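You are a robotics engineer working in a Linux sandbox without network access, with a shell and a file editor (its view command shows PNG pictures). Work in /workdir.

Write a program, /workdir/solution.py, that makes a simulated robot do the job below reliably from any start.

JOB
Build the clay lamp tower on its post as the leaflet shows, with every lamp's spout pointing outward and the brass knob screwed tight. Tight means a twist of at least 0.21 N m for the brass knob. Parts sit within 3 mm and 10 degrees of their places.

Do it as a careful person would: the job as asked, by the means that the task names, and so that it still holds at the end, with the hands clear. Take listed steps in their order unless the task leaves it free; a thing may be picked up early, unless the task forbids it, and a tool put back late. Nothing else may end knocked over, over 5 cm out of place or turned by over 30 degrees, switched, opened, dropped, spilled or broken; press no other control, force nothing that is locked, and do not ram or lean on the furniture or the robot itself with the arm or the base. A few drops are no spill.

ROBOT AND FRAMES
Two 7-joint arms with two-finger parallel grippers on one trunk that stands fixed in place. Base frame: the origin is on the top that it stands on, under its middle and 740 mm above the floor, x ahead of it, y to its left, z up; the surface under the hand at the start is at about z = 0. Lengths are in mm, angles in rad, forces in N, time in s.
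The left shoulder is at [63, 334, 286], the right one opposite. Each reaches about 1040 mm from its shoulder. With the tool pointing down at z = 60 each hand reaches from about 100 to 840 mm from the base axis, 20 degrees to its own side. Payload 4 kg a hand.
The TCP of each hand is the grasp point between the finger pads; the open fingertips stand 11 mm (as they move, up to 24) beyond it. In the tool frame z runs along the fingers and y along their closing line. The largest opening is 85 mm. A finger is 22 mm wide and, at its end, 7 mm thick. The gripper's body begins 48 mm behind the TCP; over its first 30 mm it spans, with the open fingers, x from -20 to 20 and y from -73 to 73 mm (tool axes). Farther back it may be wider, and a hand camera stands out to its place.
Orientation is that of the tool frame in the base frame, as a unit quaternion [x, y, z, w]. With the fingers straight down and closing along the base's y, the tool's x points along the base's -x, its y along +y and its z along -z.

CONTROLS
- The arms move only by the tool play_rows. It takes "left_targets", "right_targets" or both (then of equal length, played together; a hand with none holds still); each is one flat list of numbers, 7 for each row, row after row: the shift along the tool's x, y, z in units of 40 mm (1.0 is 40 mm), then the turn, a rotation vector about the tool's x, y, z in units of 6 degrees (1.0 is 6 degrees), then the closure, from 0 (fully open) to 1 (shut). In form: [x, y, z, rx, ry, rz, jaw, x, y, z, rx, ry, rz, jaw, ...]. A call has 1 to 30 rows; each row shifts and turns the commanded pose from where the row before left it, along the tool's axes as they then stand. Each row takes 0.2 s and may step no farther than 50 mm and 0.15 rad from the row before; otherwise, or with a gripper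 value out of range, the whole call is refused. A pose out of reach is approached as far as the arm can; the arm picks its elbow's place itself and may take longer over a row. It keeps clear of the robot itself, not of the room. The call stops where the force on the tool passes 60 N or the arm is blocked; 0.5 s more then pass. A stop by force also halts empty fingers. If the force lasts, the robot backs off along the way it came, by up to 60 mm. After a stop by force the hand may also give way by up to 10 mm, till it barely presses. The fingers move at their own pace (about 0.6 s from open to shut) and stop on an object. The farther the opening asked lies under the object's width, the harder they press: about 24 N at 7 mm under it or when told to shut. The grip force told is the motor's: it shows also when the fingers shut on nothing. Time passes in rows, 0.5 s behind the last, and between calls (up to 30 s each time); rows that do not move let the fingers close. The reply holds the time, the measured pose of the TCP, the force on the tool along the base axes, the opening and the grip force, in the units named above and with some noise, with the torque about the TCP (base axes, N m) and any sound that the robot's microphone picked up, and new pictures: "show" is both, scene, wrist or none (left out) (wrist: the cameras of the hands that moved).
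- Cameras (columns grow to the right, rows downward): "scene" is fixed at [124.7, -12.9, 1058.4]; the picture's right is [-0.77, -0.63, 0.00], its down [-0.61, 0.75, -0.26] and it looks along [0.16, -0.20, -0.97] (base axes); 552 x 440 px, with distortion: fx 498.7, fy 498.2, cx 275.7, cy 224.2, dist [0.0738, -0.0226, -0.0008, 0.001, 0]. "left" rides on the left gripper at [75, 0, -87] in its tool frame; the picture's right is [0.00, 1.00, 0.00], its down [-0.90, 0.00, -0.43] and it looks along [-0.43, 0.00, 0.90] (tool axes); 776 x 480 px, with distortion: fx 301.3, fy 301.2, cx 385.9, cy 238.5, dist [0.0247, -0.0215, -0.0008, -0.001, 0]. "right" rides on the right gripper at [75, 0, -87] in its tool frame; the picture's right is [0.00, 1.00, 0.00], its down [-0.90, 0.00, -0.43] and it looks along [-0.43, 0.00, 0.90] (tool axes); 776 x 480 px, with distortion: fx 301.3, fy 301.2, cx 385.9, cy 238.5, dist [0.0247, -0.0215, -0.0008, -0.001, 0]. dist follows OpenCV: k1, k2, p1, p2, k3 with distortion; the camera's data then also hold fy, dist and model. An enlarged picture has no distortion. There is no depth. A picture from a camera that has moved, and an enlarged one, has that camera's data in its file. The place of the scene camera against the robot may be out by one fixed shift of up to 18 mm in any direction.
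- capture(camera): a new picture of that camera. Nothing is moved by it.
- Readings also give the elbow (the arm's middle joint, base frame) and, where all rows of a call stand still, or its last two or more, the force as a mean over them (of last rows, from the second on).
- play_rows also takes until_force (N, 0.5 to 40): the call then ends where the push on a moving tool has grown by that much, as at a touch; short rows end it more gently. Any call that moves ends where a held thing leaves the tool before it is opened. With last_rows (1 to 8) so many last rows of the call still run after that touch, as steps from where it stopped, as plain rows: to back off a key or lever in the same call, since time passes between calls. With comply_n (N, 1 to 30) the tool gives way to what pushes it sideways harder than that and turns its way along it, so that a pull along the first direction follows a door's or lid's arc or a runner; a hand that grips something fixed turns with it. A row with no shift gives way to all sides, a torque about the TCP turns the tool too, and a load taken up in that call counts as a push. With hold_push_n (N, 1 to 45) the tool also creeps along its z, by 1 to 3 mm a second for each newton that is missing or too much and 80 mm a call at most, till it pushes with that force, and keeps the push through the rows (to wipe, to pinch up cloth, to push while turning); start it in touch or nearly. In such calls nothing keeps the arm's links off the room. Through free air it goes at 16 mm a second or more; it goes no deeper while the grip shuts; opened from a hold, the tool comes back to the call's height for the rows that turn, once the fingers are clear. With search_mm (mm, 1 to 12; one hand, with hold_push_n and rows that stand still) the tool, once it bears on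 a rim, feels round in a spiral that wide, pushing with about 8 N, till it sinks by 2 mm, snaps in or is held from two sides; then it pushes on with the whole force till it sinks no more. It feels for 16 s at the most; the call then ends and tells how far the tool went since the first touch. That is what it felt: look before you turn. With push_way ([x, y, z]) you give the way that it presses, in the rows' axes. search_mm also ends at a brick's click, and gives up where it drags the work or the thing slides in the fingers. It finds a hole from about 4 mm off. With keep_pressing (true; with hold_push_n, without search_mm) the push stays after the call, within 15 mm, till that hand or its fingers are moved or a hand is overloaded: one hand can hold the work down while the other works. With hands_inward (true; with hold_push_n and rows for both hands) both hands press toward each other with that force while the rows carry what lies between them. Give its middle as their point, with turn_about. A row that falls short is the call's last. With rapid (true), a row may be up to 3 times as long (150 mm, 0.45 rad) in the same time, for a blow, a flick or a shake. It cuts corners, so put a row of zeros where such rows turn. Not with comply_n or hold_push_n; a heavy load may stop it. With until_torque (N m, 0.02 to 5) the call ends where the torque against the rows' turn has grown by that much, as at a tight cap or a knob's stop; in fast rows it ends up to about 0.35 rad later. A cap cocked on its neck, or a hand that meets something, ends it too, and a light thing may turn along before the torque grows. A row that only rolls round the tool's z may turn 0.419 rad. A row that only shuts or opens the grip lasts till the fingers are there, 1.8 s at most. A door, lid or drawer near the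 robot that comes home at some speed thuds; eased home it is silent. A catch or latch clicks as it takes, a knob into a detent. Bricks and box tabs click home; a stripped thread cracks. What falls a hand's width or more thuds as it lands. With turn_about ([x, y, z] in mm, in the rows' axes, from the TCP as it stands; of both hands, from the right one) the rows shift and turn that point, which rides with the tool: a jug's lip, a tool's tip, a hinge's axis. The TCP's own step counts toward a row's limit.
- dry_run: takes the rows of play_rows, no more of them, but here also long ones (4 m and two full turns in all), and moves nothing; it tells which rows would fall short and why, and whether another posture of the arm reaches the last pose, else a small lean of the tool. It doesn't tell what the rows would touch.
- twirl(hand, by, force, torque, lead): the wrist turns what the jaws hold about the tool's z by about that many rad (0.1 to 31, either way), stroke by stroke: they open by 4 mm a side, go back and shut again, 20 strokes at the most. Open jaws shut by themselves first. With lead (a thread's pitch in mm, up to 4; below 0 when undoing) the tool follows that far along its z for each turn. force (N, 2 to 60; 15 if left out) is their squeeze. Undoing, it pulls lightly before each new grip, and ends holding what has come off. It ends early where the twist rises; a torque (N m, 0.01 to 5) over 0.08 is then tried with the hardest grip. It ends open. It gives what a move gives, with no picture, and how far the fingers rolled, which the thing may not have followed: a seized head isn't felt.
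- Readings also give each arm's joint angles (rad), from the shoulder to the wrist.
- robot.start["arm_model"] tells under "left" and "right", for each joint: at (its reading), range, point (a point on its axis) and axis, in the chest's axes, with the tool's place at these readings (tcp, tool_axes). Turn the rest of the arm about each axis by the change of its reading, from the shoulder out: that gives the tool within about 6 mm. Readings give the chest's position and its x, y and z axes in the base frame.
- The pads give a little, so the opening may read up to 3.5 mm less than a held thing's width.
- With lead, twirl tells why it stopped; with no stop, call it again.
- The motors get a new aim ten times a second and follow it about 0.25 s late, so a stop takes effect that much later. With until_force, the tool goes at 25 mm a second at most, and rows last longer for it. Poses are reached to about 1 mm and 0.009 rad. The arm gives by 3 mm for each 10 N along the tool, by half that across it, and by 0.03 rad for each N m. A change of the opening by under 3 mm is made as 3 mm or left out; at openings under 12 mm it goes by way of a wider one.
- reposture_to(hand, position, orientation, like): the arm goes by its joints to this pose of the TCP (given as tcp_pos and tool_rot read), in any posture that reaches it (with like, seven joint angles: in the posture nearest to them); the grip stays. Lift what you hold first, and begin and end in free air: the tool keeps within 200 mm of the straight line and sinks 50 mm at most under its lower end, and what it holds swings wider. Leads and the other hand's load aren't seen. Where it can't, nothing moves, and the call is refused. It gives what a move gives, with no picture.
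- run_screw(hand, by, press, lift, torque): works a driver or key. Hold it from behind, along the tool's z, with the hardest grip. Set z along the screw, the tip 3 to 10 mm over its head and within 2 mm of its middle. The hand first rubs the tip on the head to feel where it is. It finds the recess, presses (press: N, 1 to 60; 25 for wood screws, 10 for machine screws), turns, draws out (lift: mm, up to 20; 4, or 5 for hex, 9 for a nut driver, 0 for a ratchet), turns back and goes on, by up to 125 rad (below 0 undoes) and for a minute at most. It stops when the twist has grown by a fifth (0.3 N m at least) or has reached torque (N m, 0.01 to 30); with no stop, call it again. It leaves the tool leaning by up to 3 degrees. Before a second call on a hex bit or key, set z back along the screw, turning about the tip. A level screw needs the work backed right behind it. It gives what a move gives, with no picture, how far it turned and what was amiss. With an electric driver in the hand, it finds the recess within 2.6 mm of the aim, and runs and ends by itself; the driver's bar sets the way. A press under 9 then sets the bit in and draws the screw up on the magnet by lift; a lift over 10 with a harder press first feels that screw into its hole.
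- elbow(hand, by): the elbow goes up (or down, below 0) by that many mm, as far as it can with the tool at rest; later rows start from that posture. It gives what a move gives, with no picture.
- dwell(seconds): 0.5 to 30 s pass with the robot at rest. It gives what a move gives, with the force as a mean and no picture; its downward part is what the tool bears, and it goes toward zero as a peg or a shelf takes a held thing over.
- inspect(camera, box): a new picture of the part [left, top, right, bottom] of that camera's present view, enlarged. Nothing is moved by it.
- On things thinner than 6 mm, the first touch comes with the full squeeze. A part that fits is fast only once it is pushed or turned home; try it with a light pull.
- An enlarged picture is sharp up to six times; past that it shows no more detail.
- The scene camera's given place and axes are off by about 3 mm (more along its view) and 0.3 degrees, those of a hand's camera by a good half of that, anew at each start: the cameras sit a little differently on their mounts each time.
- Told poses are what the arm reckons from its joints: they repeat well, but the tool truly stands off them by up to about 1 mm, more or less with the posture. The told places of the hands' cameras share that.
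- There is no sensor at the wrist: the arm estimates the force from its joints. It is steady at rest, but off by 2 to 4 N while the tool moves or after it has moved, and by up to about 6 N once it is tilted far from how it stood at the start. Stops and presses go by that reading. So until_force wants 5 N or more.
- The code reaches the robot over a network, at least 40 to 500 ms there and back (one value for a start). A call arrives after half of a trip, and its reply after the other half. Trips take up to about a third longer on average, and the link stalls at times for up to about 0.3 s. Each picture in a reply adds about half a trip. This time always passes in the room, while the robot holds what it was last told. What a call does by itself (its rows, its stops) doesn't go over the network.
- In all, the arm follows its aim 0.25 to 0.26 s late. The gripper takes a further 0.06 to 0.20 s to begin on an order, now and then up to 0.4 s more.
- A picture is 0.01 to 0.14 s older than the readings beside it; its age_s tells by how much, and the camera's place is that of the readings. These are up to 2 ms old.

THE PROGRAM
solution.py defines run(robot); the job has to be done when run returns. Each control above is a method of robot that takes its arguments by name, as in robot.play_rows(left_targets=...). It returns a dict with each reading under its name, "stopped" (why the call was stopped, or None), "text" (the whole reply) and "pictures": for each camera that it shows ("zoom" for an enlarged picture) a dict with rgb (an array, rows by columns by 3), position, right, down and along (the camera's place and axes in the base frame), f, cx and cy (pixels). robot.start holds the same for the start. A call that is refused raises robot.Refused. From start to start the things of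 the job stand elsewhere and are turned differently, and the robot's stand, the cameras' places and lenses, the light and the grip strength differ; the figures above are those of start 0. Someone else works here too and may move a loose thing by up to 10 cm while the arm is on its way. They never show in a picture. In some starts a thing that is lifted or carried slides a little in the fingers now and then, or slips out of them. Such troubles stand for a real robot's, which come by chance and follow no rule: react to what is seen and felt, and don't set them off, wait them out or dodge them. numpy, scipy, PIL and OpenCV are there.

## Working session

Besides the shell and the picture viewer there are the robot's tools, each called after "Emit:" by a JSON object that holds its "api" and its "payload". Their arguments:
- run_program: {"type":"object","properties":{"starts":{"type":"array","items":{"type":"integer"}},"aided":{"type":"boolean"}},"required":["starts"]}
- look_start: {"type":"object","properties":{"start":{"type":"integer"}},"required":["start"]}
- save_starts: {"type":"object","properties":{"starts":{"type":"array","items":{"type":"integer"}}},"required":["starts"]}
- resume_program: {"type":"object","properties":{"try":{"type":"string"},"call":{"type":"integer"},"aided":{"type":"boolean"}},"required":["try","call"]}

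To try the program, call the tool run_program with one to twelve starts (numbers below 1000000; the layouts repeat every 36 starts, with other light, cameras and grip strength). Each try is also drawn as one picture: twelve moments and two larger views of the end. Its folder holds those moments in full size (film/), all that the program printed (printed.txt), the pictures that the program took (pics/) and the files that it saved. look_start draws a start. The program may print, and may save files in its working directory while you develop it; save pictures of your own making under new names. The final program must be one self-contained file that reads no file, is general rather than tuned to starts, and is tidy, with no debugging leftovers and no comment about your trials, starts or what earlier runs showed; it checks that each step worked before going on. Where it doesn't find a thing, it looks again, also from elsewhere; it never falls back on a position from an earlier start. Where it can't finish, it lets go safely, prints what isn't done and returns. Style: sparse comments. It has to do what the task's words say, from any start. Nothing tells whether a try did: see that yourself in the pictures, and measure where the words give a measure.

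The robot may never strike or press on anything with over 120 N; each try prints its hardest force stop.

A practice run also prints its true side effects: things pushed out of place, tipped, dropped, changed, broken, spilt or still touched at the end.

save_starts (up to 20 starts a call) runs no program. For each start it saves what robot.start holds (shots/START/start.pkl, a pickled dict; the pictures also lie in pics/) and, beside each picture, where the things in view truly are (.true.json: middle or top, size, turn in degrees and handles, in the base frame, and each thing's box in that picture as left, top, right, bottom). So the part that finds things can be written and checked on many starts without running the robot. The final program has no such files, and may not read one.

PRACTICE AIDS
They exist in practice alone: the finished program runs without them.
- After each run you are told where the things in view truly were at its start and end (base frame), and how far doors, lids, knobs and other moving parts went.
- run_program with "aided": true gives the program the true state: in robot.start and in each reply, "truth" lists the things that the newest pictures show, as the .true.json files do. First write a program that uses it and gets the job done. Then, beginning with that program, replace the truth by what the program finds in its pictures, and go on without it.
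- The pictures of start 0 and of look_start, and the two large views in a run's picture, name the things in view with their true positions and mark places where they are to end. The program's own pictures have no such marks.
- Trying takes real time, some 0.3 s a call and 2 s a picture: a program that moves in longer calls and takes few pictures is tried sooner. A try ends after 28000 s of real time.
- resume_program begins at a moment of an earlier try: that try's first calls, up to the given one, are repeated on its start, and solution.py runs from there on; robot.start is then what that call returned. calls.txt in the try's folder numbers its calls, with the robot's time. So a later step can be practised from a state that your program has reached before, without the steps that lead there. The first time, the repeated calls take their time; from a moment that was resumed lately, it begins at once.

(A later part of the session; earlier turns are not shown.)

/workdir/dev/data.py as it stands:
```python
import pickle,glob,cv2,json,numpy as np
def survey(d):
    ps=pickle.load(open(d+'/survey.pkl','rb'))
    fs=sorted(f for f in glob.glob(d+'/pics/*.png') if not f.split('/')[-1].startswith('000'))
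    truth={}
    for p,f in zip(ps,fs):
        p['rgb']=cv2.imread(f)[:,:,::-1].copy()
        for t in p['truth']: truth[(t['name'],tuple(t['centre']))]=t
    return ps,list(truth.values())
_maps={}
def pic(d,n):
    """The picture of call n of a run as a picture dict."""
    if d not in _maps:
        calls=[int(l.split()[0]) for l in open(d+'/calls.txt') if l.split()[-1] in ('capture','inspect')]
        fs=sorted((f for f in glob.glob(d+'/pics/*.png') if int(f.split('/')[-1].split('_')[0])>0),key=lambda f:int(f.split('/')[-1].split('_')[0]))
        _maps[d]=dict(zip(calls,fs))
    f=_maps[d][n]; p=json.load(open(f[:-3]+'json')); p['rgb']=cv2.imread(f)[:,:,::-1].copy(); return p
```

Emit:
{"api": "run_program", "payload": {"starts": [0,1,2,3,13,14,16,25,28,30,33,34], "aided": true}}

```text
start 0: the program ran to its end; ended at 1306 s after 828 calls; force stops 0; side effects: none; picture: runs/019_start0/film.png
truly, at the start (base frame, mm): lamp tower foot middle [398.0, -190.0, 97.0], turned -90.0 degrees; short bead middle [454.0, -75.0, 26.0], turned -5.0 degrees; wide tier middle [433.0, 95.0, 28.0], turned -45.0 degrees; red oil lamp middle [232.0, -76.0, 13.0], turned -97.0 degrees; red oil lamp middle [284.0, 41.0, 25.0], turned -110.0 degrees; red oil lamp middle [288.0, 120.0, 25.0], turned -60.0 degrees; red oil lamp middle [379.0, -44.0, 25.0], turned -100.0 degrees; tall bead middle [561.0, -485.0, 20.0], turned -93.0 degrees; narrow tier middle [433.0, -475.0, 28.0], turned -90.0 degrees; yellow oil lamp middle [234.0, -374.0, 15.0], turned -50.0 degrees; yellow oil lamp middle [379.0, -323.0, 25.0], turned 70.0 degrees; yellow oil lamp middle [469.0, -316.0, 25.0], turned -26.0 degrees; yellow oil lamp middle [272.0, -529.0, 25.0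], turned -112.0 degrees; brass knob middle [367.0, -565.0, 27.0], turned 115.0 degrees; leaflet middle [675.0, -164.0, 133.0], turned -90.0 degrees; narrow tier board middle [388.0, -440.0, 6.0], turned -90.0 degrees
truly, at the end (base frame, mm): lamp tower foot middle [398.0, -190.0, 97.0], turned -90.0 degrees; short bead middle [398.0, -189.0, 54.0], turned -6.0 degrees; wide tier middle [398.0, -190.0, 84.0], turned -2.0 degrees; red oil lamp middle [319.0, -187.0, 81.0], turned -92.0 degrees; red oil lamp middle [479.0, -193.0, 81.0], turned 88.0 degrees; red oil lamp middle [401.0, -110.0, 81.0], turned 179.0 degrees; red oil lamp middle [396.0, -270.0, 81.0], turned -2.0 degrees; tall bead middle [398.0, -190.0, 123.0], turned 3.0 degrees; narrow tier middle [398.0, -190.0, 162.0], turned 0.0 degrees; yellow oil lamp middle [442.0, -233.0, 159.0], turned 45.0 degrees; yellow oil lamp middle [356.0, -147.0, 159.0], turned -134.0 degrees; yellow oil lamp middle [442.0, -146.0, 159.0], turned 135.0 degrees; yellow oil lamp middle [356.0, -233.0, 159.0], turned -45.0 degrees; brass knob middle [398.0, -190.0, 199.0], turned -132.0 degrees; cloth middle [376.0, 402.0, 26.0], its own corners [[373.0, 403.0, 1.0], [333.0, 495.0, 10.0], [325.0, 352.0, 16.0], [321.0, 299.0, 1.0]], 20% lying open; narrow tier board middle [388.0, -440.0, 6.0], turned -90.0 degrees

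start 1: the program ran to its end; ended at 1105 s after 844 calls; force stops 0; side effects: none; picture: runs/019_start1/film.png
truly, at the start (base frame, mm): lamp tower foot middle [321.0, 10.0, 97.0], turned -159.0 degrees; short bead middle [482.0, 163.0, 26.0], turned -89.0 degrees; wide tier middle [423.0, 302.0, 28.0], turned -44.0 degrees; red oil lamp middle [283.0, 162.0, 25.0], turned -74.0 degrees; red oil lamp middle [276.0, 244.0, 25.0], turned -109.0 degrees; red oil lamp middle [245.0, 344.0, 25.0], turned 1.0 degrees; red oil lamp middle [373.0, 161.0, 25.0], turned -99.0 degrees; tall bead middle [516.0, -157.0, 35.0], turned 158.0 degrees; narrow tier middle [493.0, -292.0, 28.0], turned -22.0 degrees; yellow oil lamp middle [289.0, -141.0, 25.0], turned -75.0 degrees; yellow oil lamp middle [347.0, -223.0, 25.0], turned -140.0 degrees; yellow oil lamp middle [255.0, -315.0, 25.0], turned 107.0 degrees; yellow oil lamp middle [379.0, -134.0, 25.0], turned -100.0 degrees; brass knob middle [314.0, -397.0, 11.0], turned -56.0 degrees; narrow tier board middle [388.0, -240.0, 6.0], turned -90.0 degrees; wide tier board middle [379.0, 266.0, 6.0], turned -89.0 degrees
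truly, at the end (base frame, mm): lamp tower foot middle [321.0, 10.0, 97.0], turned -160.0 degrees; short bead middle [320.0, 11.0, 54.0], turned -114.0 degrees; wide tier middle [320.0, 10.0, 84.0], turned 18.0 degrees; red oil lamp middle [244.0, -14.0, 81.0], turned -72.0 degrees; red oil lamp middle [296.0, 87.0, 81.0], turned -163.0 degrees; red oil lamp middle [345.0, -67.0, 81.0], turned 21.0 degrees; red oil lamp middle [396.0, 34.0, 81.0], turned 102.0 degrees; tall bead middle [320.0, 11.0, 123.0], turned -173.0 degrees; narrow tier middle [320.0, 10.0, 162.0], turned 19.0 degrees; yellow oil lamp middle [374.0, -16.0, 159.0], turned 65.0 degrees; yellow oil lamp middle [293.0, -44.0, 159.0], turned -24.0 degrees; yellow oil lamp middle [346.0, 65.0, 159.0], turned 154.0 degrees; yellow oil lamp middle [266.0, 37.0, 159.0], turned -116.0 degrees; brass knob middle [321.0, 10.0, 199.0], turned 51.0 degrees; cloth middle [376.0, 602.0, 26.0], its own corners [[373.0, 603.0, 1.0], [333.0, 695.0, 10.0], [325.0, 552.0, 16.0], [321.0, 499.0, 1.0]], 20% lying open; narrow tier board middle [388.0, -240.0, 6.0], turned -90.0 degrees
Trouble: no brass knob was found
Trouble: no brass knob was found

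start 2: the program ran to its end; ended at 1070 s after 741 calls; force stops 0; side effects: none; picture: runs/019_start2/film.png
truly, at the start (base frame, mm): lamp tower foot middle [430.0, -234.0, 97.0], turned -89.0 degrees; short bead middle [498.0, -96.0, 26.0], turned -89.0 degrees; wide tier middle [480.0, 101.0, 28.0], turned 175.0 degrees; red oil lamp middle [299.0, -96.0, 25.0], turned -74.0 degrees; red oil lamp middle [293.0, -13.0, 25.0], turned -109.0 degrees; red oil lamp middle [318.0, 122.0, 25.0], turned 100.0 degrees; red oil lamp middle [389.0, -97.0, 25.0], turned -99.0 degrees; tall bead middle [490.0, -387.0, 35.0], turned -90.0 degrees; narrow tier middle [460.0, -522.0, 28.0], turned -111.0 degrees; yellow oil lamp middle [255.0, -354.0, 25.0], turned -158.0 degrees; yellow oil lamp middle [286.0, -471.0, 25.0], turned -110.0 degrees; yellow oil lamp middle [289.0, -556.0, 25.0], turned -60.0 degrees; yellow oil lamp middle [416.0, -390.0, 25.0], turned -44.0 degrees; brass knob middle [345.0, -607.0, 33.0], turned 90.0 degrees; narrow tier board middle [390.0, -492.0, 6.0], turned -90.0 degrees; wide tier board middle [396.0, 7.0, 6.0], turned -89.0 degrees
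truly, at the end (base frame, mm): lamp tower foot middle [430.0, -235.0, 97.0], turned -89.0 degrees; short bead middle [429.0, -234.0, 54.0], turned -89.0 degrees; wide tier middle [430.0, -235.0, 84.0], turned -179.0 degrees; red oil lamp middle [429.0, -155.0, 81.0], turned -179.0 degrees; red oil lamp middle [350.0, -237.0, 81.0], turned -89.0 degrees; red oil lamp middle [510.0, -233.0, 81.0], turned 91.0 degrees; red oil lamp middle [431.0, -315.0, 81.0], turned 0.0 degrees; tall bead middle [431.0, -235.0, 123.0], turned -61.0 degrees; narrow tier middle [430.0, -235.0, 162.0], turned -89.0 degrees; yellow oil lamp middle [386.0, -193.0, 159.0], turned -133.0 degrees; yellow oil lamp middle [473.0, -191.0, 159.0], turned 137.0 degrees; yellow oil lamp middle [389.0, -278.0, 159.0], turned -43.0 degrees; yellow oil lamp middle [474.0, -277.0, 159.0], turned 46.0 degrees; brass knob middle [430.0, -235.0, 199.0], turned 134.0 degrees; cloth middle [376.0, 352.0, 26.0], its own corners [[373.0, 353.0, 1.0], [333.0, 445.0, 10.0], [325.0, 302.0, 16.0], [321.0, 249.0, 1.0]], 20% lying open; narrow tier board middle [390.0, -492.0, 6.0], turned -90.0 degrees
Trouble: the wide tier slipped from the fingers

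start 3: the program ran to its end; ended at 1043 s after 751 calls; force stops 0; side effects: none; picture: runs/019_start3/film.png
truly, at the start (base frame, mm): lamp tower foot middle [386.0, -172.0, 97.0], turned -91.0 degrees; short bead middle [480.0, -43.0, 26.0], turned -91.0 degrees; wide tier middle [427.0, 98.0, 28.0], turned -46.0 degrees; red oil lamp middle [282.0, -37.0, 25.0], turned -76.0 degrees; red oil lamp middle [278.0, 46.0, 25.0], turned -111.0 degrees; red oil lamp middle [282.0, 124.0, 25.0], turned -61.0 degrees; red oil lamp middle [372.0, -41.0, 25.0], turned -101.0 degrees; tall bead middle [508.0, -357.0, 35.0], turned -87.0 degrees; narrow tier middle [433.0, -475.0, 28.0], turned -90.0 degrees; yellow oil lamp middle [290.0, -310.0, 25.0], turned 11.0 degrees; yellow oil lamp middle [269.0, -405.0, 25.0], turned -69.0 degrees; yellow oil lamp middle [288.0, -504.0, 25.0], turned -60.0 degrees; yellow oil lamp middle [377.0, -313.0, 25.0], turned 124.0 degrees; brass knob middle [343.0, -555.0, 33.0], turned 90.0 degrees; narrow tier board middle [388.0, -440.0, 6.0], turned -90.0 degrees; leaflet middle [682.0, -252.0, 133.0], turned -90.0 degrees
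truly, at the end (base frame, mm): lamp tower foot middle [386.0, -171.0, 97.0], turned -91.0 degrees; short bead middle [386.0, -171.0, 54.0], turned -91.0 degrees; wide tier middle [385.0, -172.0, 84.0], turned -90.0 degrees; red oil lamp middle [305.0, -171.0, 81.0], turned -90.0 degrees; red oil lamp middle [386.0, -92.0, 81.0], turned -179.0 degrees; red oil lamp middle [385.0, -251.0, 81.0], turned 1.0 degrees; red oil lamp middle [465.0, -172.0, 81.0], turned 90.0 degrees; tall bead middle [385.0, -172.0, 123.0], turned -57.0 degrees; narrow tier middle [385.0, -171.0, 162.0], turned -1.0 degrees; yellow oil lamp middle [427.0, -214.0, 159.0], turned 45.0 degrees; yellow oil lamp middle [341.0, -213.0, 159.0], turned -47.0 degrees; yellow oil lamp middle [428.0, -128.0, 159.0], turned 134.0 degrees; yellow oil lamp middle [342.0, -127.0, 159.0], turned -137.0 degrees; brass knob middle [386.0, -171.0, 199.0], turned 157.0 degrees; cloth middle [376.0, 402.0, 26.0], its own corners [[372.0, 403.0, 1.0], [333.0, 495.0, 10.0], [325.0, 353.0, 16.0], [320.0, 299.0, 1.0]], 20% lying open; narrow tier board middle [388.0, -440.0, 6.0], turned -90.0 degrees
Trouble: the red lamp has been moved

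start 13: the program ran to its end; ended at 1049 s after 721 calls; force stops 0; side effects: none; picture: runs/019_start13/film.png
truly, at the start (base frame, mm): lamp tower foot middle [464.0, -237.0, 97.0], turned 86.0 degrees; short bead middle [492.0, -90.0, 26.0], turned -87.0 degrees; wide tier middle [430.0, 47.0, 28.0], turned -42.0 degrees; red oil lamp middle [294.0, -96.0, 25.0], turned -72.0 degrees; red oil lamp middle [285.0, -14.0, 25.0], turned -107.0 degrees; red oil lamp middle [239.0, 156.0, 16.0], turned -72.0 degrees; red oil lamp middle [384.0, -94.0, 25.0], turned -97.0 degrees; tall bead middle [524.0, -371.0, 35.0], turned -177.0 degrees; narrow tier middle [481.0, -507.0, 28.0], turned -3.0 degrees; yellow oil lamp middle [261.0, -389.0, 25.0], turned 114.0 degrees; yellow oil lamp middle [317.0, -464.0, 25.0], turned 2.0 degrees; yellow oil lamp middle [326.0, -533.0, 25.0], turned 98.0 degrees; yellow oil lamp middle [360.0, -369.0, 25.0], turned 5.0 degrees; brass knob middle [321.0, -625.0, 27.0], turned -73.0 degrees; narrow tier board middle [388.0, -490.0, 6.0], turned -90.0 degrees; leaflet middle [663.0, -191.0, 133.0], turned -89.0 degrees
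truly, at the end (base frame, mm): lamp tower foot middle [464.0, -238.0, 97.0], turned 86.0 degrees; short bead middle [464.0, -238.0, 54.0], turned -117.0 degrees; wide tier middle [464.0, -238.0, 84.0], turned -94.0 degrees; red oil lamp middle [460.0, -318.0, 81.0], turned -4.0 degrees; red oil lamp middle [385.0, -233.0, 81.0], turned -93.0 degrees; red oil lamp middle [470.0, -158.0, 81.0], turned 175.0 degrees; red oil lamp middle [545.0, -243.0, 81.0], turned 86.0 degrees; tall bead middle [465.0, -238.0, 123.0], turned -177.0 degrees; narrow tier middle [464.0, -237.0, 162.0], turned -2.0 degrees; yellow oil lamp middle [509.0, -197.0, 159.0], turned 132.0 degrees; yellow oil lamp middle [505.0, -282.0, 159.0], turned 44.0 degrees; yellow oil lamp middle [423.0, -193.0, 159.0], turned -136.0 degrees; yellow oil lamp middle [420.0, -278.0, 159.0], turned -49.0 degrees; brass knob middle [464.0, -238.0, 199.0], turned -146.0 degrees; cloth middle [376.0, 352.0, 26.0], its own corners [[372.0, 353.0, 1.0], [333.0, 445.0, 10.0], [325.0, 303.0, 16.0], [320.0, 249.0, 1.0]], 20% lying open; narrow tier board middle [388.0, -490.0, 6.0], turned -90.0 degrees

start 14: the program ran to its end; ended at 1141 s after 776 calls; force stops 0; side effects: none; picture: runs/019_start14/film.png
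truly, at the start (base frame, mm): lamp tower foot middle [442.0, -237.0, 97.0], turned -86.0 degrees; short bead middle [488.0, -95.0, 26.0], turned -90.0 degrees; wide tier middle [433.0, 45.0, 28.0], turned -45.0 degrees; red oil lamp middle [289.0, -91.0, 25.0], turned -75.0 degrees; red oil lamp middle [284.0, -9.0, 25.0], turned -110.0 degrees; red oil lamp middle [256.0, 117.0, 25.0], turned 174.0 degrees; red oil lamp middle [379.0, -94.0, 25.0], turned -100.0 degrees; tall bead middle [499.0, -428.0, 35.0], turned -132.0 degrees; narrow tier middle [412.0, -530.0, 28.0], turned 172.0 degrees; yellow oil lamp middle [293.0, -387.0, 25.0], turned -78.0 degrees; yellow oil lamp middle [283.0, -464.0, 25.0], turned -113.0 degrees; yellow oil lamp middle [281.0, -550.0, 25.0], turned -63.0 degrees; yellow oil lamp middle [417.0, -390.0, 25.0], turned 24.0 degrees; brass knob middle [444.0, -637.0, 27.0], turned -159.0 degrees; narrow tier board middle [386.0, -492.0, 6.0], turned -93.0 degrees; leaflet middle [661.0, -344.0, 133.0], turned -91.0 degrees
truly, at the end (base frame, mm): lamp tower foot middle [442.0, -237.0, 97.0], turned -86.0 degrees; short bead middle [443.0, -237.0, 54.0], turned -111.0 degrees; wide tier middle [442.0, -237.0, 84.0], turned -88.0 degrees; red oil lamp middle [363.0, -239.0, 81.0], turned -88.0 degrees; red oil lamp middle [522.0, -233.0, 81.0], turned 93.0 degrees; red oil lamp middle [439.0, -157.0, 81.0], turned -178.0 degrees; red oil lamp middle [446.0, -316.0, 81.0], turned 2.0 degrees; tall bead middle [442.0, -237.0, 123.0], turned -133.0 degrees; narrow tier middle [442.0, -237.0, 162.0], turned 178.0 degrees; yellow oil lamp middle [398.0, -278.0, 159.0], turned -50.0 degrees; yellow oil lamp middle [400.0, -193.0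, 159.0], turned -136.0 degrees; yellow oil lamp middle [487.0, -195.0, 159.0], turned 134.0 degrees; yellow oil lamp middle [484.0, -282.0, 159.0], turned 42.0 degrees; brass knob middle [442.0, -237.0, 199.0], turned 32.0 degrees; cloth middle [376.0, 352.0, 26.0], its own corners [[372.0, 353.0, 1.0], [333.0, 445.0, 10.0], [325.0, 303.0, 16.0], [320.0, 249.0, 1.0]], 20% lying open; narrow tier board middle [386.0, -492.0, 6.0], turned -93.0 degrees
Trouble: the brass knob has been moved

start 16: the program ran to its end; ended at 1217 s after 838 calls; force stops 0; side effects: none; picture: runs/019_start16/film.png
truly, at the start (base frame, mm): lamp tower foot middle [375.0, -182.0, 97.0], turned -92.0 degrees; short bead middle [486.0, -45.0, 26.0], turned -90.0 degrees; wide tier middle [400.0, 114.0, 28.0], turned -99.0 degrees; red oil lamp middle [235.0, -53.0, 18.0], turned 82.0 degrees; red oil lamp middle [230.0, 94.0, 13.0], turned -100.0 degrees; red oil lamp middle [247.0, 200.0, 25.0], turned 168.0 degrees; red oil lamp middle [341.0, -57.0, 25.0], turned -111.0 degrees; tall bead middle [406.0, -313.0, 35.0], turned -122.0 degrees; narrow tier middle [456.0, -530.0, 28.0], turned -170.0 degrees; yellow oil lamp middle [282.0, -335.0, 25.0], turned -77.0 degrees; yellow oil lamp middle [274.0, -412.0, 25.0], turned -112.0 degrees; yellow oil lamp middle [275.0, -498.0, 25.0], turned -62.0 degrees; yellow oil lamp middle [442.0, -403.0, 25.0], turned -23.0 degrees; brass knob middle [271.0, -573.0, 27.0], turned -14.0 degrees; wide tier board middle [386.0, 59.0, 6.0], turned -90.0 degrees; leaflet middle [651.0, -175.0, 133.0], turned -88.0 degrees
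truly, at the end (base frame, mm): lamp tower foot middle [375.0, -182.0, 97.0], turned -93.0 degrees; short bead middle [376.0, -183.0, 54.0], turned -119.0 degrees; wide tier middle [375.0, -182.0, 84.0], turned -93.0 degrees; red oil lamp middle [371.0, -261.0, 81.0], turned -5.0 degrees; red oil lamp middle [379.0, -102.0, 81.0], turned 177.0 degrees; red oil lamp middle [455.0, -185.0, 81.0], turned 86.0 degrees; red oil lamp middle [295.0, -178.0, 81.0], turned -94.0 degrees; tall bead middle [375.0, -181.0, 123.0], turned -123.0 degrees; narrow tier middle [375.0, -182.0, 162.0], turned -91.0 degrees; yellow oil lamp middle [332.0, -224.0, 159.0], turned -46.0 degrees; yellow oil lamp middle [332.0, -137.0, 159.0], turned -136.0 degrees; yellow oil lamp middle [419.0, -138.0, 159.0], turned 133.0 degrees; yellow oil lamp middle [418.0, -224.0, 159.0], turned 44.0 degrees; brass knob middle [375.0, -182.0, 199.0], turned -131.0 degrees; cloth middle [376.0, 402.0, 26.0], its own corners [[373.0, 403.0, 1.0], [333.0, 495.0, 10.0], [325.0, 352.0, 16.0], [321.0, 299.0, 1.0]], 20% lying open; narrow tier board middle [377.0, -437.0, 6.0], turned -92.0 degrees
Trouble: the narrow tier slipped from the fingers

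start 25: the program ran to its end; ended at 1123 s after 687 calls; force stops 0; side effects: none; picture: runs/019_start25/film.png
truly, at the start (base frame, mm): lamp tower foot middle [380.0, -251.0, 97.0], turned -94.0 degrees; short bead middle [439.0, -89.0, 26.0], turned -88.0 degrees; wide tier middle [378.0, 48.0, 28.0], turned -43.0 degrees; red oil lamp middle [240.0, -94.0, 25.0], turned -73.0 degrees; red oil lamp middle [186.0, -18.0, 20.0], turned 92.0 degrees; red oil lamp middle [192.0, 139.0, 25.0], turned 168.0 degrees; red oil lamp middle [330.0, -93.0, 25.0], turned -98.0 degrees; tall bead middle [468.0, -409.0, 35.0], turned -42.0 degrees; narrow tier middle [419.0, -579.0, 28.0], turned 12.0 degrees; yellow oil lamp middle [214.0, -353.0, 25.0], turned 167.0 degrees; yellow oil lamp middle [234.0, -469.0, 25.0], turned -110.0 degrees; yellow oil lamp middle [238.0, -554.0, 25.0], turned -60.0 degrees; yellow oil lamp middle [358.0, -387.0, 25.0], turned -46.0 degrees; narrow tier board middle [338.0, -490.0, 6.0], turned -90.0 degrees; leaflet middle [630.0, -243.0, 133.0], turned -89.0 degrees; wide tier board middle [335.0, 11.0, 6.0], turned -88.0 degrees
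truly, at the end (base frame, mm): lamp tower foot middle [379.0, -252.0, 97.0], turned -94.0 degrees; short bead middle [379.0, -251.0, 54.0], turned -57.0 degrees; wide tier middle [379.0, -252.0, 84.0], turned -94.0 degrees; red oil lamp middle [374.0, -332.0, 81.0], turned -4.0 degrees; red oil lamp middle [385.0, -172.0, 81.0], turned 176.0 degrees; red oil lamp middle [460.0, -258.0, 81.0], turned 87.0 degrees; red oil lamp middle [300.0, -247.0, 81.0], turned -94.0 degrees; tall bead middle [379.0, -253.0, 123.0], turned -12.0 degrees; narrow tier middle [380.0, -252.0, 162.0], turned 85.0 degrees; yellow oil lamp middle [425.0, -213.0, 159.0], turned 130.0 degrees; yellow oil lamp middle [340.0, -205.0, 159.0], turned -140.0 degrees; yellow oil lamp middle [332.0, -292.0, 159.0], turned -50.0 degrees; yellow oil lamp middle [419.0, -298.0, 159.0], turned 41.0 degrees; brass knob middle [379.0, -252.0, 199.0], turned -20.0 degrees; cloth middle [326.0, 352.0, 26.0], its own corners [[323.0, 353.0, 1.0], [283.0, 445.0, 10.0], [275.0, 302.0, 16.0], [271.0, 249.0, 1.0]], 20% lying open; narrow tier board middle [338.0, -490.0, 6.0], turned -90.0 degrees

start 28: the program ran to its end; ended at 2647 s after 1960 calls; force stops 0; side effects: none; picture: runs/019_start28/film.png
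truly, at the start (base frame, mm): lamp tower foot middle [266.0, 212.0, 97.0], turned -101.0 degrees; short bead middle [388.0, 355.0, 26.0], turned -90.0 degrees; wide tier middle [333.0, 495.0, 28.0], turned -45.0 degrees; red oil lamp middle [189.0, 359.0, 25.0], turned -75.0 degrees; red oil lamp middle [184.0, 441.0, 25.0], turned -110.0 degrees; red oil lamp middle [279.0, 356.0, 25.0], turned -100.0 degrees; tall bead middle [421.0, 71.0, 35.0], turned -109.0 degrees; narrow tier middle [388.0, -92.0, 28.0], turned -81.0 degrees; yellow oil lamp middle [189.0, 59.0, 25.0], turned -75.0 degrees; yellow oil lamp middle [157.0, -18.0, 25.0], turned 170.0 degrees; yellow oil lamp middle [188.0, -104.0, 25.0], turned -60.0 degrees; yellow oil lamp middle [278.0, 36.0, 25.0], turned -131.0 degrees; brass knob middle [129.0, -222.0, 11.0], turned 159.0 degrees; narrow tier board middle [288.0, -40.0, 6.0], turned -90.0 degrees; leaflet middle [575.0, 233.0, 133.0], turned -91.0 degrees; wide tier board middle [288.0, 460.0, 6.0], turned -90.0 degrees
truly, at the end (base frame, mm): lamp tower foot middle [266.0, 212.0, 97.0], turned -101.0 degrees; short bead middle [266.0, 213.0, 54.0], turned -59.0 degrees; wide tier middle [266.0, 212.0, 84.0], turned -101.0 degrees; red oil lamp middle [250.0, 134.0, 82.0], turned -11.0 degrees; red oil lamp middle [346.0, 488.0, 25.0], turned -74.0 degrees; red oil lamp middle [282.0, 290.0, 82.0], turned 170.0 degrees; red oil lamp middle [344.0, 197.0, 81.0], turned 78.0 degrees; tall bead middle [421.0, 71.0, 35.0], turned -109.0 degrees; narrow tier middle [388.0, -92.0, 28.0], turned -81.0 degrees; yellow oil lamp middle [189.0, 59.0, 25.0], turned -75.0 degrees; yellow oil lamp middle [157.0, -18.0, 25.0], turned 170.0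 degrees; yellow oil lamp middle [188.0, -104.0, 25.0], turned -60.0 degrees; yellow oil lamp middle [278.0, 36.0, 25.0], turned -131.0 degrees; brass knob middle [129.0, -222.0, 11.0], turned 159.0 degrees; cloth middle [276.0, 802.0, 26.0], its own corners [[273.0, 803.0, 1.0], [233.0, 895.0, 10.0], [225.0, 752.0, 16.0], [221.0, 699.0, 1.0]], 20% lying open; narrow tier board middle [288.0, -40.0, 6.0], turned -90.0 degrees
Trouble: the red lamp has been moved
Trouble: the red lamp would not go into its place
Trouble: the red lamp would not go into its place
Trouble: the red lamp would not go into its place
Trouble: the red lamp would not go into its place
Trouble: the red lamp would not go into its place
Trouble: the red lamp would not go into its place
Trouble: the red lamp would not go into its place
Not finished, as the red lamp would not go into its place. Still to do: red lamp, tall bead, narrow tier, yellow lamp, yellow lamp, yellow lamp, yellow lamp, brass knob, tightening the knob.

start 30: the program ran to its end; ended at 1281 s after 960 calls; force stops 0; side effects: none; picture: runs/019_start30/film.png
truly, at the start (base frame, mm): lamp tower foot middle [366.0, -136.0, 97.0], turned -97.0 degrees; short bead middle [488.0, 5.0, 26.0], turned -90.0 degrees; wide tier middle [433.0, 145.0, 28.0], turned -45.0 degrees; red oil lamp middle [289.0, 9.0, 25.0], turned -75.0 degrees; red oil lamp middle [284.0, 91.0, 25.0], turned -110.0 degrees; red oil lamp middle [288.0, 170.0, 25.0], turned -60.0 degrees; red oil lamp middle [379.0, 6.0, 25.0], turned -100.0 degrees; tall bead middle [501.0, -312.0, 35.0], turned 155.0 degrees; narrow tier middle [452.0, -469.0, 28.0], turned 10.0 degrees; yellow oil lamp middle [333.0, -275.0, 25.0],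 turned 151.0 degrees; yellow oil lamp middle [284.0, -369.0, 25.0], turned -110.0 degrees; yellow oil lamp middle [288.0, -454.0, 25.0], turned -60.0 degrees; yellow oil lamp middle [414.0, -287.0, 25.0], turned -173.0 degrees; brass knob middle [258.0, -593.0, 15.0], turned 66.0 degrees; narrow tier board middle [388.0, -390.0, 6.0], turned -90.0 degrees; leaflet middle [685.0, -158.0, 133.0], turned -90.0 degrees
truly, at the end (base frame, mm): lamp tower foot middle [366.0, -136.0, 97.0], turned -97.0 degrees; short bead middle [366.0, -136.0, 54.0], turned -121.0 degrees; wide tier middle [366.0, -135.0, 84.0], turned -98.0 degrees; red oil lamp middle [355.0, -214.0, 81.0], turned -8.0 degrees; red oil lamp middle [286.0, -124.0, 81.0], turned -98.0 degrees; red oil lamp middle [377.0, -57.0, 81.0], turned 171.0 degrees; red oil lamp middle [445.0, -147.0, 81.0], turned 82.0 degrees; tall bead middle [366.0, -136.0, 123.0], turned 155.0 degrees; narrow tier middle [366.0, -136.0, 162.0], turned 82.0 degrees; yellow oil lamp middle [318.0, -171.0, 159.0], turned -53.0 degrees; yellow oil lamp middle [330.0, -86.0, 159.0], turned -143.0 degrees; yellow oil lamp middle [416.0, -99.0, 159.0], turned 128.0 degrees; yellow oil lamp middle [403.0, -185.0, 159.0], turned 36.0 degrees; brass knob middle [366.0, -136.0, 199.0], turned 109.0 degrees; cloth middle [376.0, 452.0, 26.0], its own corners [[372.0, 453.0, 1.0], [333.0, 545.0, 10.0], [325.0, 403.0, 16.0], [320.0, 349.0, 1.0]], 20% lying open; narrow tier board middle [388.0, -390.0, 6.0], turned -90.0 degrees
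Trouble: the red lamp has been moved
Trouble: the brass knob has been moved
Trouble: the brass knob has been moved
Trouble: no brass knob was found

start 33: the program ran to its end; ended at 1098 s after 796 calls; force stops 0; side effects: none; picture: runs/019_start33/film.png
truly, at the start (base frame, mm): lamp tower foot middle [395.0, -202.0, 97.0], turned -176.0 degrees; short bead middle [464.0, -44.0, 26.0], turned -91.0 degrees; wide tier middle [427.0, 114.0, 28.0], turned 178.0 degrees; red oil lamp middle [265.0, -36.0, 25.0], turned -76.0 degrees; red oil lamp middle [269.0, 218.0, 15.0], turned -138.0 degrees; red oil lamp middle [266.0, 125.0, 25.0], turned -61.0 degrees; red oil lamp middle [355.0, -41.0, 25.0], turned -101.0 degrees; tall bead middle [512.0, -412.0, 35.0], turned -13.0 degrees; narrow tier middle [467.0, -526.0, 28.0], turned 106.0 degrees; yellow oil lamp middle [289.0, -341.0, 25.0], turned -75.0 degrees; yellow oil lamp middle [284.0, -419.0, 25.0], turned -110.0 degrees; yellow oil lamp middle [232.0, -489.0, 13.0], turned -86.0 degrees; yellow oil lamp middle [419.0, -363.0, 25.0], turned 70.0 degrees; brass knob middle [300.0, -605.0, 21.0], turned -78.0 degrees; narrow tier board middle [388.0, -440.0, 6.0], turned -90.0 degrees; leaflet middle [652.0, -113.0, 133.0], turned -91.0 degrees
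truly, at the end (base frame, mm): lamp tower foot middle [395.0, -202.0, 97.0], turned -176.0 degrees; short bead middle [395.0, -202.0, 54.0], turned -61.0 degrees; wide tier middle [395.0, -203.0, 84.0], turned -176.0 degrees; red oil lamp middle [316.0, -208.0, 81.0], turned -86.0 degrees; red oil lamp middle [390.0, -124.0, 81.0], turned -177.0 degrees; red oil lamp middle [475.0, -198.0, 81.0], turned 94.0 degrees; red oil lamp middle [401.0, -283.0, 81.0], turned 4.0 degrees; tall bead middle [395.0, -203.0, 123.0], turned 17.0 degrees; narrow tier middle [395.0, -203.0, 162.0], turned -176.0 degrees; yellow oil lamp middle [355.0, -249.0, 159.0], turned -40.0 degrees; yellow oil lamp middle [349.0, -163.0, 159.0], turned -131.0 degrees; yellow oil lamp middle [442.0, -244.0, 159.0], turned 49.0 degrees; yellow oil lamp middle [436.0, -158.0, 159.0], turned 138.0 degrees; brass knob middle [395.0, -202.0, 199.0], turned 1.0 degrees; cloth middle [376.0, 402.0, 26.0], its own corners [[373.0, 403.0, 1.0], [333.0, 495.0, 10.0], [325.0, 352.0, 16.0], [321.0, 299.0, 1.0]], 20% lying open; narrow tier board middle [388.0, -440.0, 6.0], turned -90.0 degrees

start 34: the program ran to its end; ended at 409 s after 308 calls; force stops 0; side effects: none; picture: runs/019_start34/film.png
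truly, at the start (base frame, mm): lamp tower foot middle [385.0, -247.0, 97.0], turned -171.0 degrees; short bead middle [438.0, -95.0, 26.0], turned -90.0 degrees; wide tier middle [383.0, 45.0, 28.0], turned -45.0 degrees; red oil lamp middle [184.0, -111.0, 14.0], turned -17.0 degrees; red oil lamp middle [234.0, -9.0, 25.0], turned -110.0 degrees; red oil lamp middle [198.0, 106.0, 25.0], turned -109.0 degrees; red oil lamp middle [329.0, -94.0, 25.0], turned -100.0 degrees; tall bead middle [438.0, -385.0, 35.0], turned -90.0 degrees; narrow tier middle [408.0, -510.0, 28.0], turned -163.0 degrees; yellow oil lamp middle [239.0, -391.0, 25.0], turned -75.0 degrees; yellow oil lamp middle [271.0, -494.0, 25.0], turned 173.0 degrees; yellow oil lamp middle [199.0, -560.0, 25.0], turned -163.0 degrees; yellow oil lamp middle [329.0, -384.0, 25.0], turned -100.0 degrees; brass knob middle [292.0, -665.0, 15.0], turned 141.0 degrees; leaflet middle [619.0, -183.0, 133.0], turned -92.0 degrees; narrow tier board middle [338.0, -490.0, 6.0], turned -90.0 degrees
truly, at the end (base frame, mm): lamp tower foot middle [385.0, -247.0, 97.0], turned -171.0 degrees; short bead middle [385.0, -248.0, 54.0], turned -70.0 degrees; wide tier middle [416.0, -203.0, 55.0], turned -60.0 degrees; red oil lamp middle [184.0, -111.0, 14.0], turned -17.0 degrees; red oil lamp middle [234.0, -8.0, 25.0], turned -110.0 degrees; red oil lamp middle [198.0, 107.0, 25.0], turned -109.0 degrees; red oil lamp middle [329.0, -94.0, 25.0], turned -100.0 degrees; tall bead middle [438.0, -385.0, 35.0], turned -90.0 degrees; narrow tier middle [408.0, -510.0, 28.0], turned -163.0 degrees; yellow oil lamp middle [239.0, -391.0, 25.0], turned -75.0 degrees; yellow oil lamp middle [271.0, -494.0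, 25.0], turned 173.0 degrees; yellow oil lamp middle [199.0, -560.0, 25.0], turned -163.0 degrees; yellow oil lamp middle [329.0, -384.0, 25.0], turned -100.0 degrees; brass knob middle [292.0, -665.0, 15.0], turned 141.0 degrees; cloth middle [326.0, 352.0, 26.0], its own corners [[322.0, 353.0, 1.0], [283.0, 445.0, 10.0], [275.0, 303.0, 16.0], [270.0, 249.0, 1.0]], 20% lying open; narrow tier board middle [338.0, -490.0, 6.0], turned -90.0 degrees
Trouble: the wide tier slipped from the fingers
Trouble: no wide tier was found
Trouble: no wide tier was found
Trouble: no wide tier was found
Trouble: no wide tier was found
Trouble: no wide tier was found
Trouble: no wide tier was found
Not finished, as no wide tier was found. Still to do: wide tier, red lamp, red lamp, red lamp, red lamp, tall bead, narrow tier, yellow lamp, yellow lamp, yellow lamp, yellow lamp, brass knob, tightening the knob.
```

```bash
cd /workdir; grep -E "plan|set down|TROUBLE|DONE|stopped|retrace|no reach" runs/019_start28/log.txt | cut -c1-150 | head -48; echo; tail -n +18 runs/019_start34/log.txt | cut -c1-170 | head -40
```

```text
   74 plan short bead right cost 2.7 direct tilt 0 lean 56 az 105 z 25 | world slant 56 toward 105
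  115    stopped: the force on the tool changed by as much as was asked; the c [271.8 207.7 195.7] [ 0.4 -1.4  1.3] 39.8
  129    stopped: the force on the tool changed by as much as was asked; the c [271.1 206.9  65.3] [ 0.2 -1.4  1.8] 39.8
  134 DONE short bead real 187 rss 295
  158 plan wide tier left cost 3.2 direct tilt 0 lean 35 az 90 z 37 | world slant 35 toward 135
  212 DONE wide tier real 292 rss 492
  222 plan red lamp left cost 4.6 direct tilt 52 lean 48 az 150 z 33 | world slant 20 toward -164
  275 DONE red lamp real 412 rss 492
  293    no reach right 384 3 3 [ 1.   0.1  0.7  1.7 -0.1  1.3 -0.4]
  293 plan red lamp left cost 2.7 SHIFT w48 tilt 0 lean 35 az 30 z 27 | world slant 35 toward -170
  308 TROUBLE the red lamp has been moved
  368 plan red lamp left cost 2.7 SHIFT w48 tilt 0 lean 35 az 45 z 27 | world slant 35 toward -145
  393    set down at [354. 526.  12.] tilt 0
  419 plan red lamp left cost 2.8 direct tilt 0 lean 0 az 45 z 33 | world slant 0 toward -61
  465 DONE red lamp real 734 rss 538
  481    no reach right 384 4 4 [ 1.1  0.1  0.8  1.7 -0.1  1.3 -0.4]
  481 plan red lamp left cost 2.3 SHIFT w48 tilt 0 lean 48 az 30 z 26 | world slant 48 toward -135
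  507    set down at [354. 526.  12.] tilt 0
  533 plan red lamp left cost 3.4 direct tilt 0 lean 0 az 15 z 33 | world slant 0 toward -74
  577 DONE red lamp real 883 rss 538
  595 plan red lamp left cost 1.3 SHIFT w48 tilt 0 lean -18 az -165 z 27 | world slant 18 toward -2
  618    set down at [350. 488.  12.] tilt 0
  646 plan red lamp left cost 0.8 SHIFT w48 tilt 0 lean 0 az 180 z 27 | world slant 0 toward -15
  670    set down at [350. 488.  12.] tilt 0
  696 plan red lamp left cost 0.8 SHIFT w48 tilt 0 lean 0 az 180 z 27 | world slant 0 toward 16
  719    set down at [349.9 488.   12.1] tilt 0
  748 plan red lamp left cost 0.8 SHIFT w48 tilt 0 lean 0 az 180 z 27 | world slant 0 toward 15
  771    set down at [350. 488.  12.] tilt 0
  799 plan red lamp left cost 0.8 SHIFT w48 tilt 0 lean 0 az 180 z 27 | world slant 0 toward 15
  821    set down at [350. 488.  12.] tilt 0
  837 TROUBLE the red lamp would not go into its place
  890 plan red lamp left cost 0.8 SHIFT w48 tilt 0 lean 0 az 180 z 27 | world slant 0 toward 15
  913    set down at [352. 484.  12.] tilt 0
  942 plan red lamp left cost 0.8 SHIFT w48 tilt 0 lean 0 az 180 z 27 | world slant 0 toward 16
  964    set down at [352. 484.  12.] tilt 0
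  994 plan red lamp left cost 0.9 SHIFT w48 tilt 0 lean 0 az 180 z 27 | world slant 0 toward 15
 1016    set down at [352. 484.  12.] tilt 0
 1045 plan red lamp left cost 1.0 SHIFT w48 tilt 0 lean 0 az 180 z 27 | world slant 0 toward 14
 1067    set down at [352. 484.  12.] tilt 0
 1096 plan red lamp left cost 0.8 SHIFT w48 tilt 0 lean 0 az 180 z 27 | world slant 0 toward 15
 1119    set down at [352.  483.9  12.1] tilt 1
 1134 TROUBLE the red lamp would not go into its place
 1203 plan red lamp left cost 0.8 SHIFT w48 tilt 0 lean 0 az 180 z 27 | world slant 0 toward 15
 1227    set down at [351.9 484.1  12.1] tilt 1
 1254 plan red lamp left cost 0.8 SHIFT w48 tilt 0 lean 0 az 180 z 27 | world slant 0 toward 15
 1277    set down at [352. 484.  12.] tilt 0
 1307 plan red lamp left cost 0.8 SHIFT w48 tilt 0 lean 0 az 180 z 27 | world slant 0 toward 15
 1330    set down at [351.9 484.   12.1] tilt 1

  105    over the mouth [ -0.4   0.1 158.5] [ 0.1 -0.3 -0.2] [-0.2 -0.7 -0.3]
  116    stopped: the force on the tool changed by as much as was asked; the c [ 392.6 -253.7   66.4] [-0.4 -1.   0.3] 39.1
  116    lowered [ 0.1 -0.1  0.7] [ 0.  -0.2 -0.3] [-0.4 -1.   0.3] 39.1
  121 DONE short bead real 166 rss 294
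  130    look foot [0. 0. 0.]
  130    tower d[ 0.3 -1.7  0.2] r-0.8 foot m0.38 n32 err [ 0.  -1.3 -2.4] tilt 0/0 dyaw 0.0 #93
  132    post 9.0 clear 1.95 [-0.8  0.2] ('err', array([-0.8, -1.2]), np.float64(0.0))
  136    look wide tier [ 0. 50.  0.]
  138    look wide tier [150.  50.   0.]
  138    examine wide tier m0.27 n228 err [-0.1 -0.8 -0. ] tilt 0/0 dyaw -0.1 #104
  138 plan wide tier right cost 2.2 direct tilt 0 lean 56 az 75 z 34 | world slant 56 toward 120
  146    confirm d[ 0.6 -0.3  0.9] r[-0.1 -0.   0. ] wide tier m0.29 n40 err [-0.9 -0.   0. ] tilt 0/0 dyaw -0.2 #109
  150    confirm d[ 0.5 -0.6  0.7] r[-0.1  0.   0. ] wide tier m0.26 n64 err [-1.1 -0.3 -0. ] tilt 0/0 dyaw -0.1 #112
  152    gripped 36.5 36.5 [-0.5  0.3 -0.1] [-0.4 -2.2 -1. ]
  159    stopped: the held thing left the tool; the commanded pose is now the  [ 387.4 -248.1  262.3] [ 0.2 -1.3  0.1] 25.9
  159 TROUBLE the wide tier slipped from the fingers
  197    whole tower [0.4 1.1 0. ] 0.946296371919618
  197 survey: 14 things; offsets [ 2.2 -0.3  0.7] [ 0.9 -0.5  5.1] real 264
  197 TROUBLE no wide tier was found
  207    reposture left [ 0.9 -0.1  1.4  1.8  0.1  1.3  0.5] [307.  520.  325.3] [556. 102. 325.] [inf]
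  237    whole tower [-0.3 -0.2  0. ] 0.9066387666990362
  237 survey: 14 things; offsets [ 2.2 -0.3  0.7] [ 0.9 -0.5  5.1] real 324
  237    off: brass knob [ 290.2 -668.3   13.1] err [-1.8 -3.3 -1.9] tilt 79/90 dyaw 0.0
  237 TROUBLE no wide tier was found
  276    whole tower [0.1 0.1 0. ] 0.8428784577373648
  276 survey: 14 things; offsets [ 2.2 -0.3  0.7] [ 0.9 -0.5  5.1] real 389
  276    off: red lamp [ 186.1 -107.6   11.9] err [ 1.1 -0.5 -2.2] tilt 20/12 dyaw 0.0
  276    off: brass knob [ 290.5 -667.7   13.2] err [-1.5 -2.7 -1.8] tilt 80/90 dyaw 0.0
  276 TROUBLE no wide tier was found
  318    whole tower [0.1 0.  0. ] 0.9246943272527178
  318 survey: 13 things; offsets [ 2.2 -0.3  0.7] [ 0.9 -0.5  5.1] real 459
  318 TROUBLE no wide tier was found
  359    whole tower [-0.3 -0.3  0. ] 0.917668500967706
  359 survey: 13 things; offsets [ 2.2 -0.3  0.7] [ 0.9 -0.5  5.1] real 526
  359    off: red lamp [ 186.1 -107.3   13.3] err [ 1.1 -0.2 -1. ] tilt 20/12 dyaw 0.0
  359 TROUBLE no wide tier was found
  400    whole tower [0.2 0.3 0. ] 0.9782418335207048
  400 survey: 14 things; offsets [ 2.2 -0.3  0.7] [ 0.9 -0.5  5.1] real 586
  400    off: red lamp [ 186.1 -107.6   12.1] err [ 1.1 -0.5 -2.1] tilt 20/12 dyaw 0.0
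  400 TROUBLE no wide tier was found
```

View /workdir/runs/019_start34/film.png

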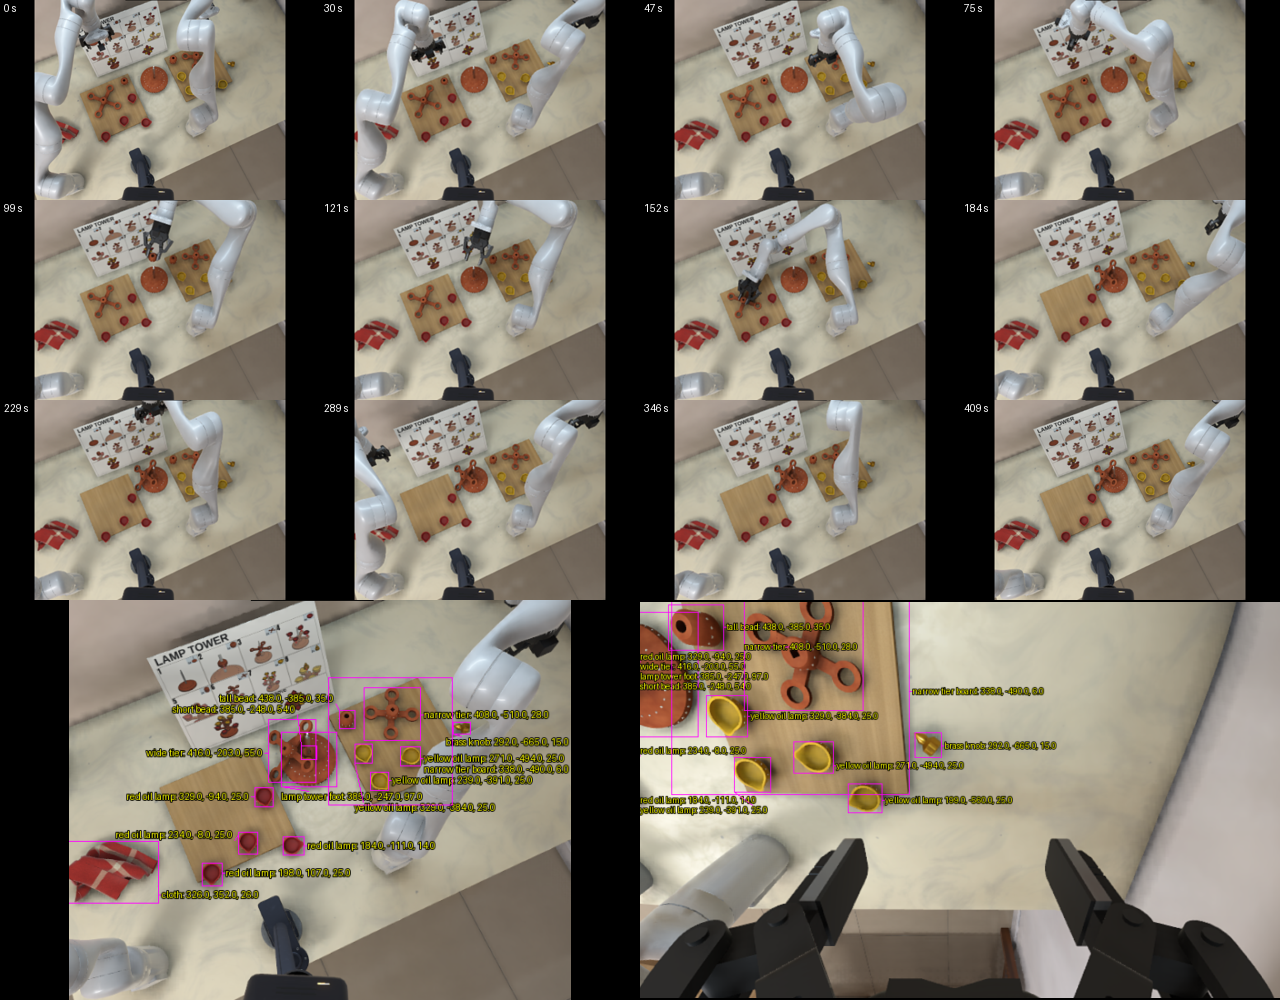

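```bash
cd /workdir && for f in runs/01[0-9]_start*/log.txt; do awk -v f=$f '/centre/{c=$0} /gripped/{g=$1} /plan /{p=$3" "$4} /left the tool/{s=$0; sub(/.*the  /,"",s); print f, p, "dt", $1-g, s, c}' $f; done | sed 's/runs.//; s/.log.txt//' | cut -c1-170; grep -l "not in the fingers\|left the fingers" runs/01*/log.txt; ls -d runs/01[0-9]_* | wc -l
```

```text
011_start35 tall bead dt 2 [ 491.1 -104.    81.8] [-0.6 -0.4 -2.1] 29.2    15 centre [404.  12.]
011_start35 tall bead dt 3 [ 494.1 -111.3  167.1] [-0.3 -0.6 -2.3] 32.4    15 centre [404.  12.]
015_start4 wide tier dt 2 [439.1  89.7  66.4] [-0.2 -0.5  1.6] 27.5    15 centre [ 422. -196.]
019_start16 narrow tier dt 3 [ 457.6 -528.9  175.2] [-0.9 -0.1 -1.2] 27.7    16 centre [ 376. -184.]
019_start2 wide tier dt 3 [483.   91.3 173.1] [0.4 2.  0.8] 26.8    16 centre [ 428. -238.]
019_start34 wide tier dt 7 [ 387.4 -248.1  262.3] [ 0.2 -1.3  0.1] 25.9    16 centre [ 386. -248.]
62
```

```bash
cd /workdir && cat > /tmp/m.py <<'EOF'
import sys, cv2, numpy as np, json
sys.path.insert(0,'/workdir/dev')
from data import pic
d=sys.argv[1]; lo,hi=int(sys.argv[2]),int(sys.argv[3]); P=np.array(list(map(float,sys.argv[4:7]))); R=float(sys.argv[7]) if len(sys.argv)>7 else 140
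calls=[int(l.split()[0]) for l in open(d+'/calls.txt') if l.split()[-1] in ('capture',) and lo<=int(l.split()[0])<=hi]
T=[]
for n in calls:
    p=pic(d,n); v=P-p['position']; x,y,z=(v@np.array(p[k]) for k in ('right','down','along'))
    c=np.array([x,y])/z*p['f']+[p['cx'],p['cy']]; k=150/(R/z*p['f'])
    im=cv2.warpAffine(p['rgb'][:,:,::-1].copy(),np.array([[k,0,150-k*c[0]],[0,k,150-k*c[1]]]),(300,300),flags=cv2.INTER_CUBIC)
    cv2.putText(im,str(n),(3,12),0,0.45,(255,255,255),1); T.append(im)
while len(T)%4: T.append(0*T[0])
cv2.imwrite('my/a.png',np.vstack([np.hstack(T[i:i+4]) for i in range(0,len(T),4)]))
EOF
cp /tmp/m.py dev/around.py; python3 dev/around.py runs/019_start34 118 155 400 -225 55
```

```text
(no output)
```

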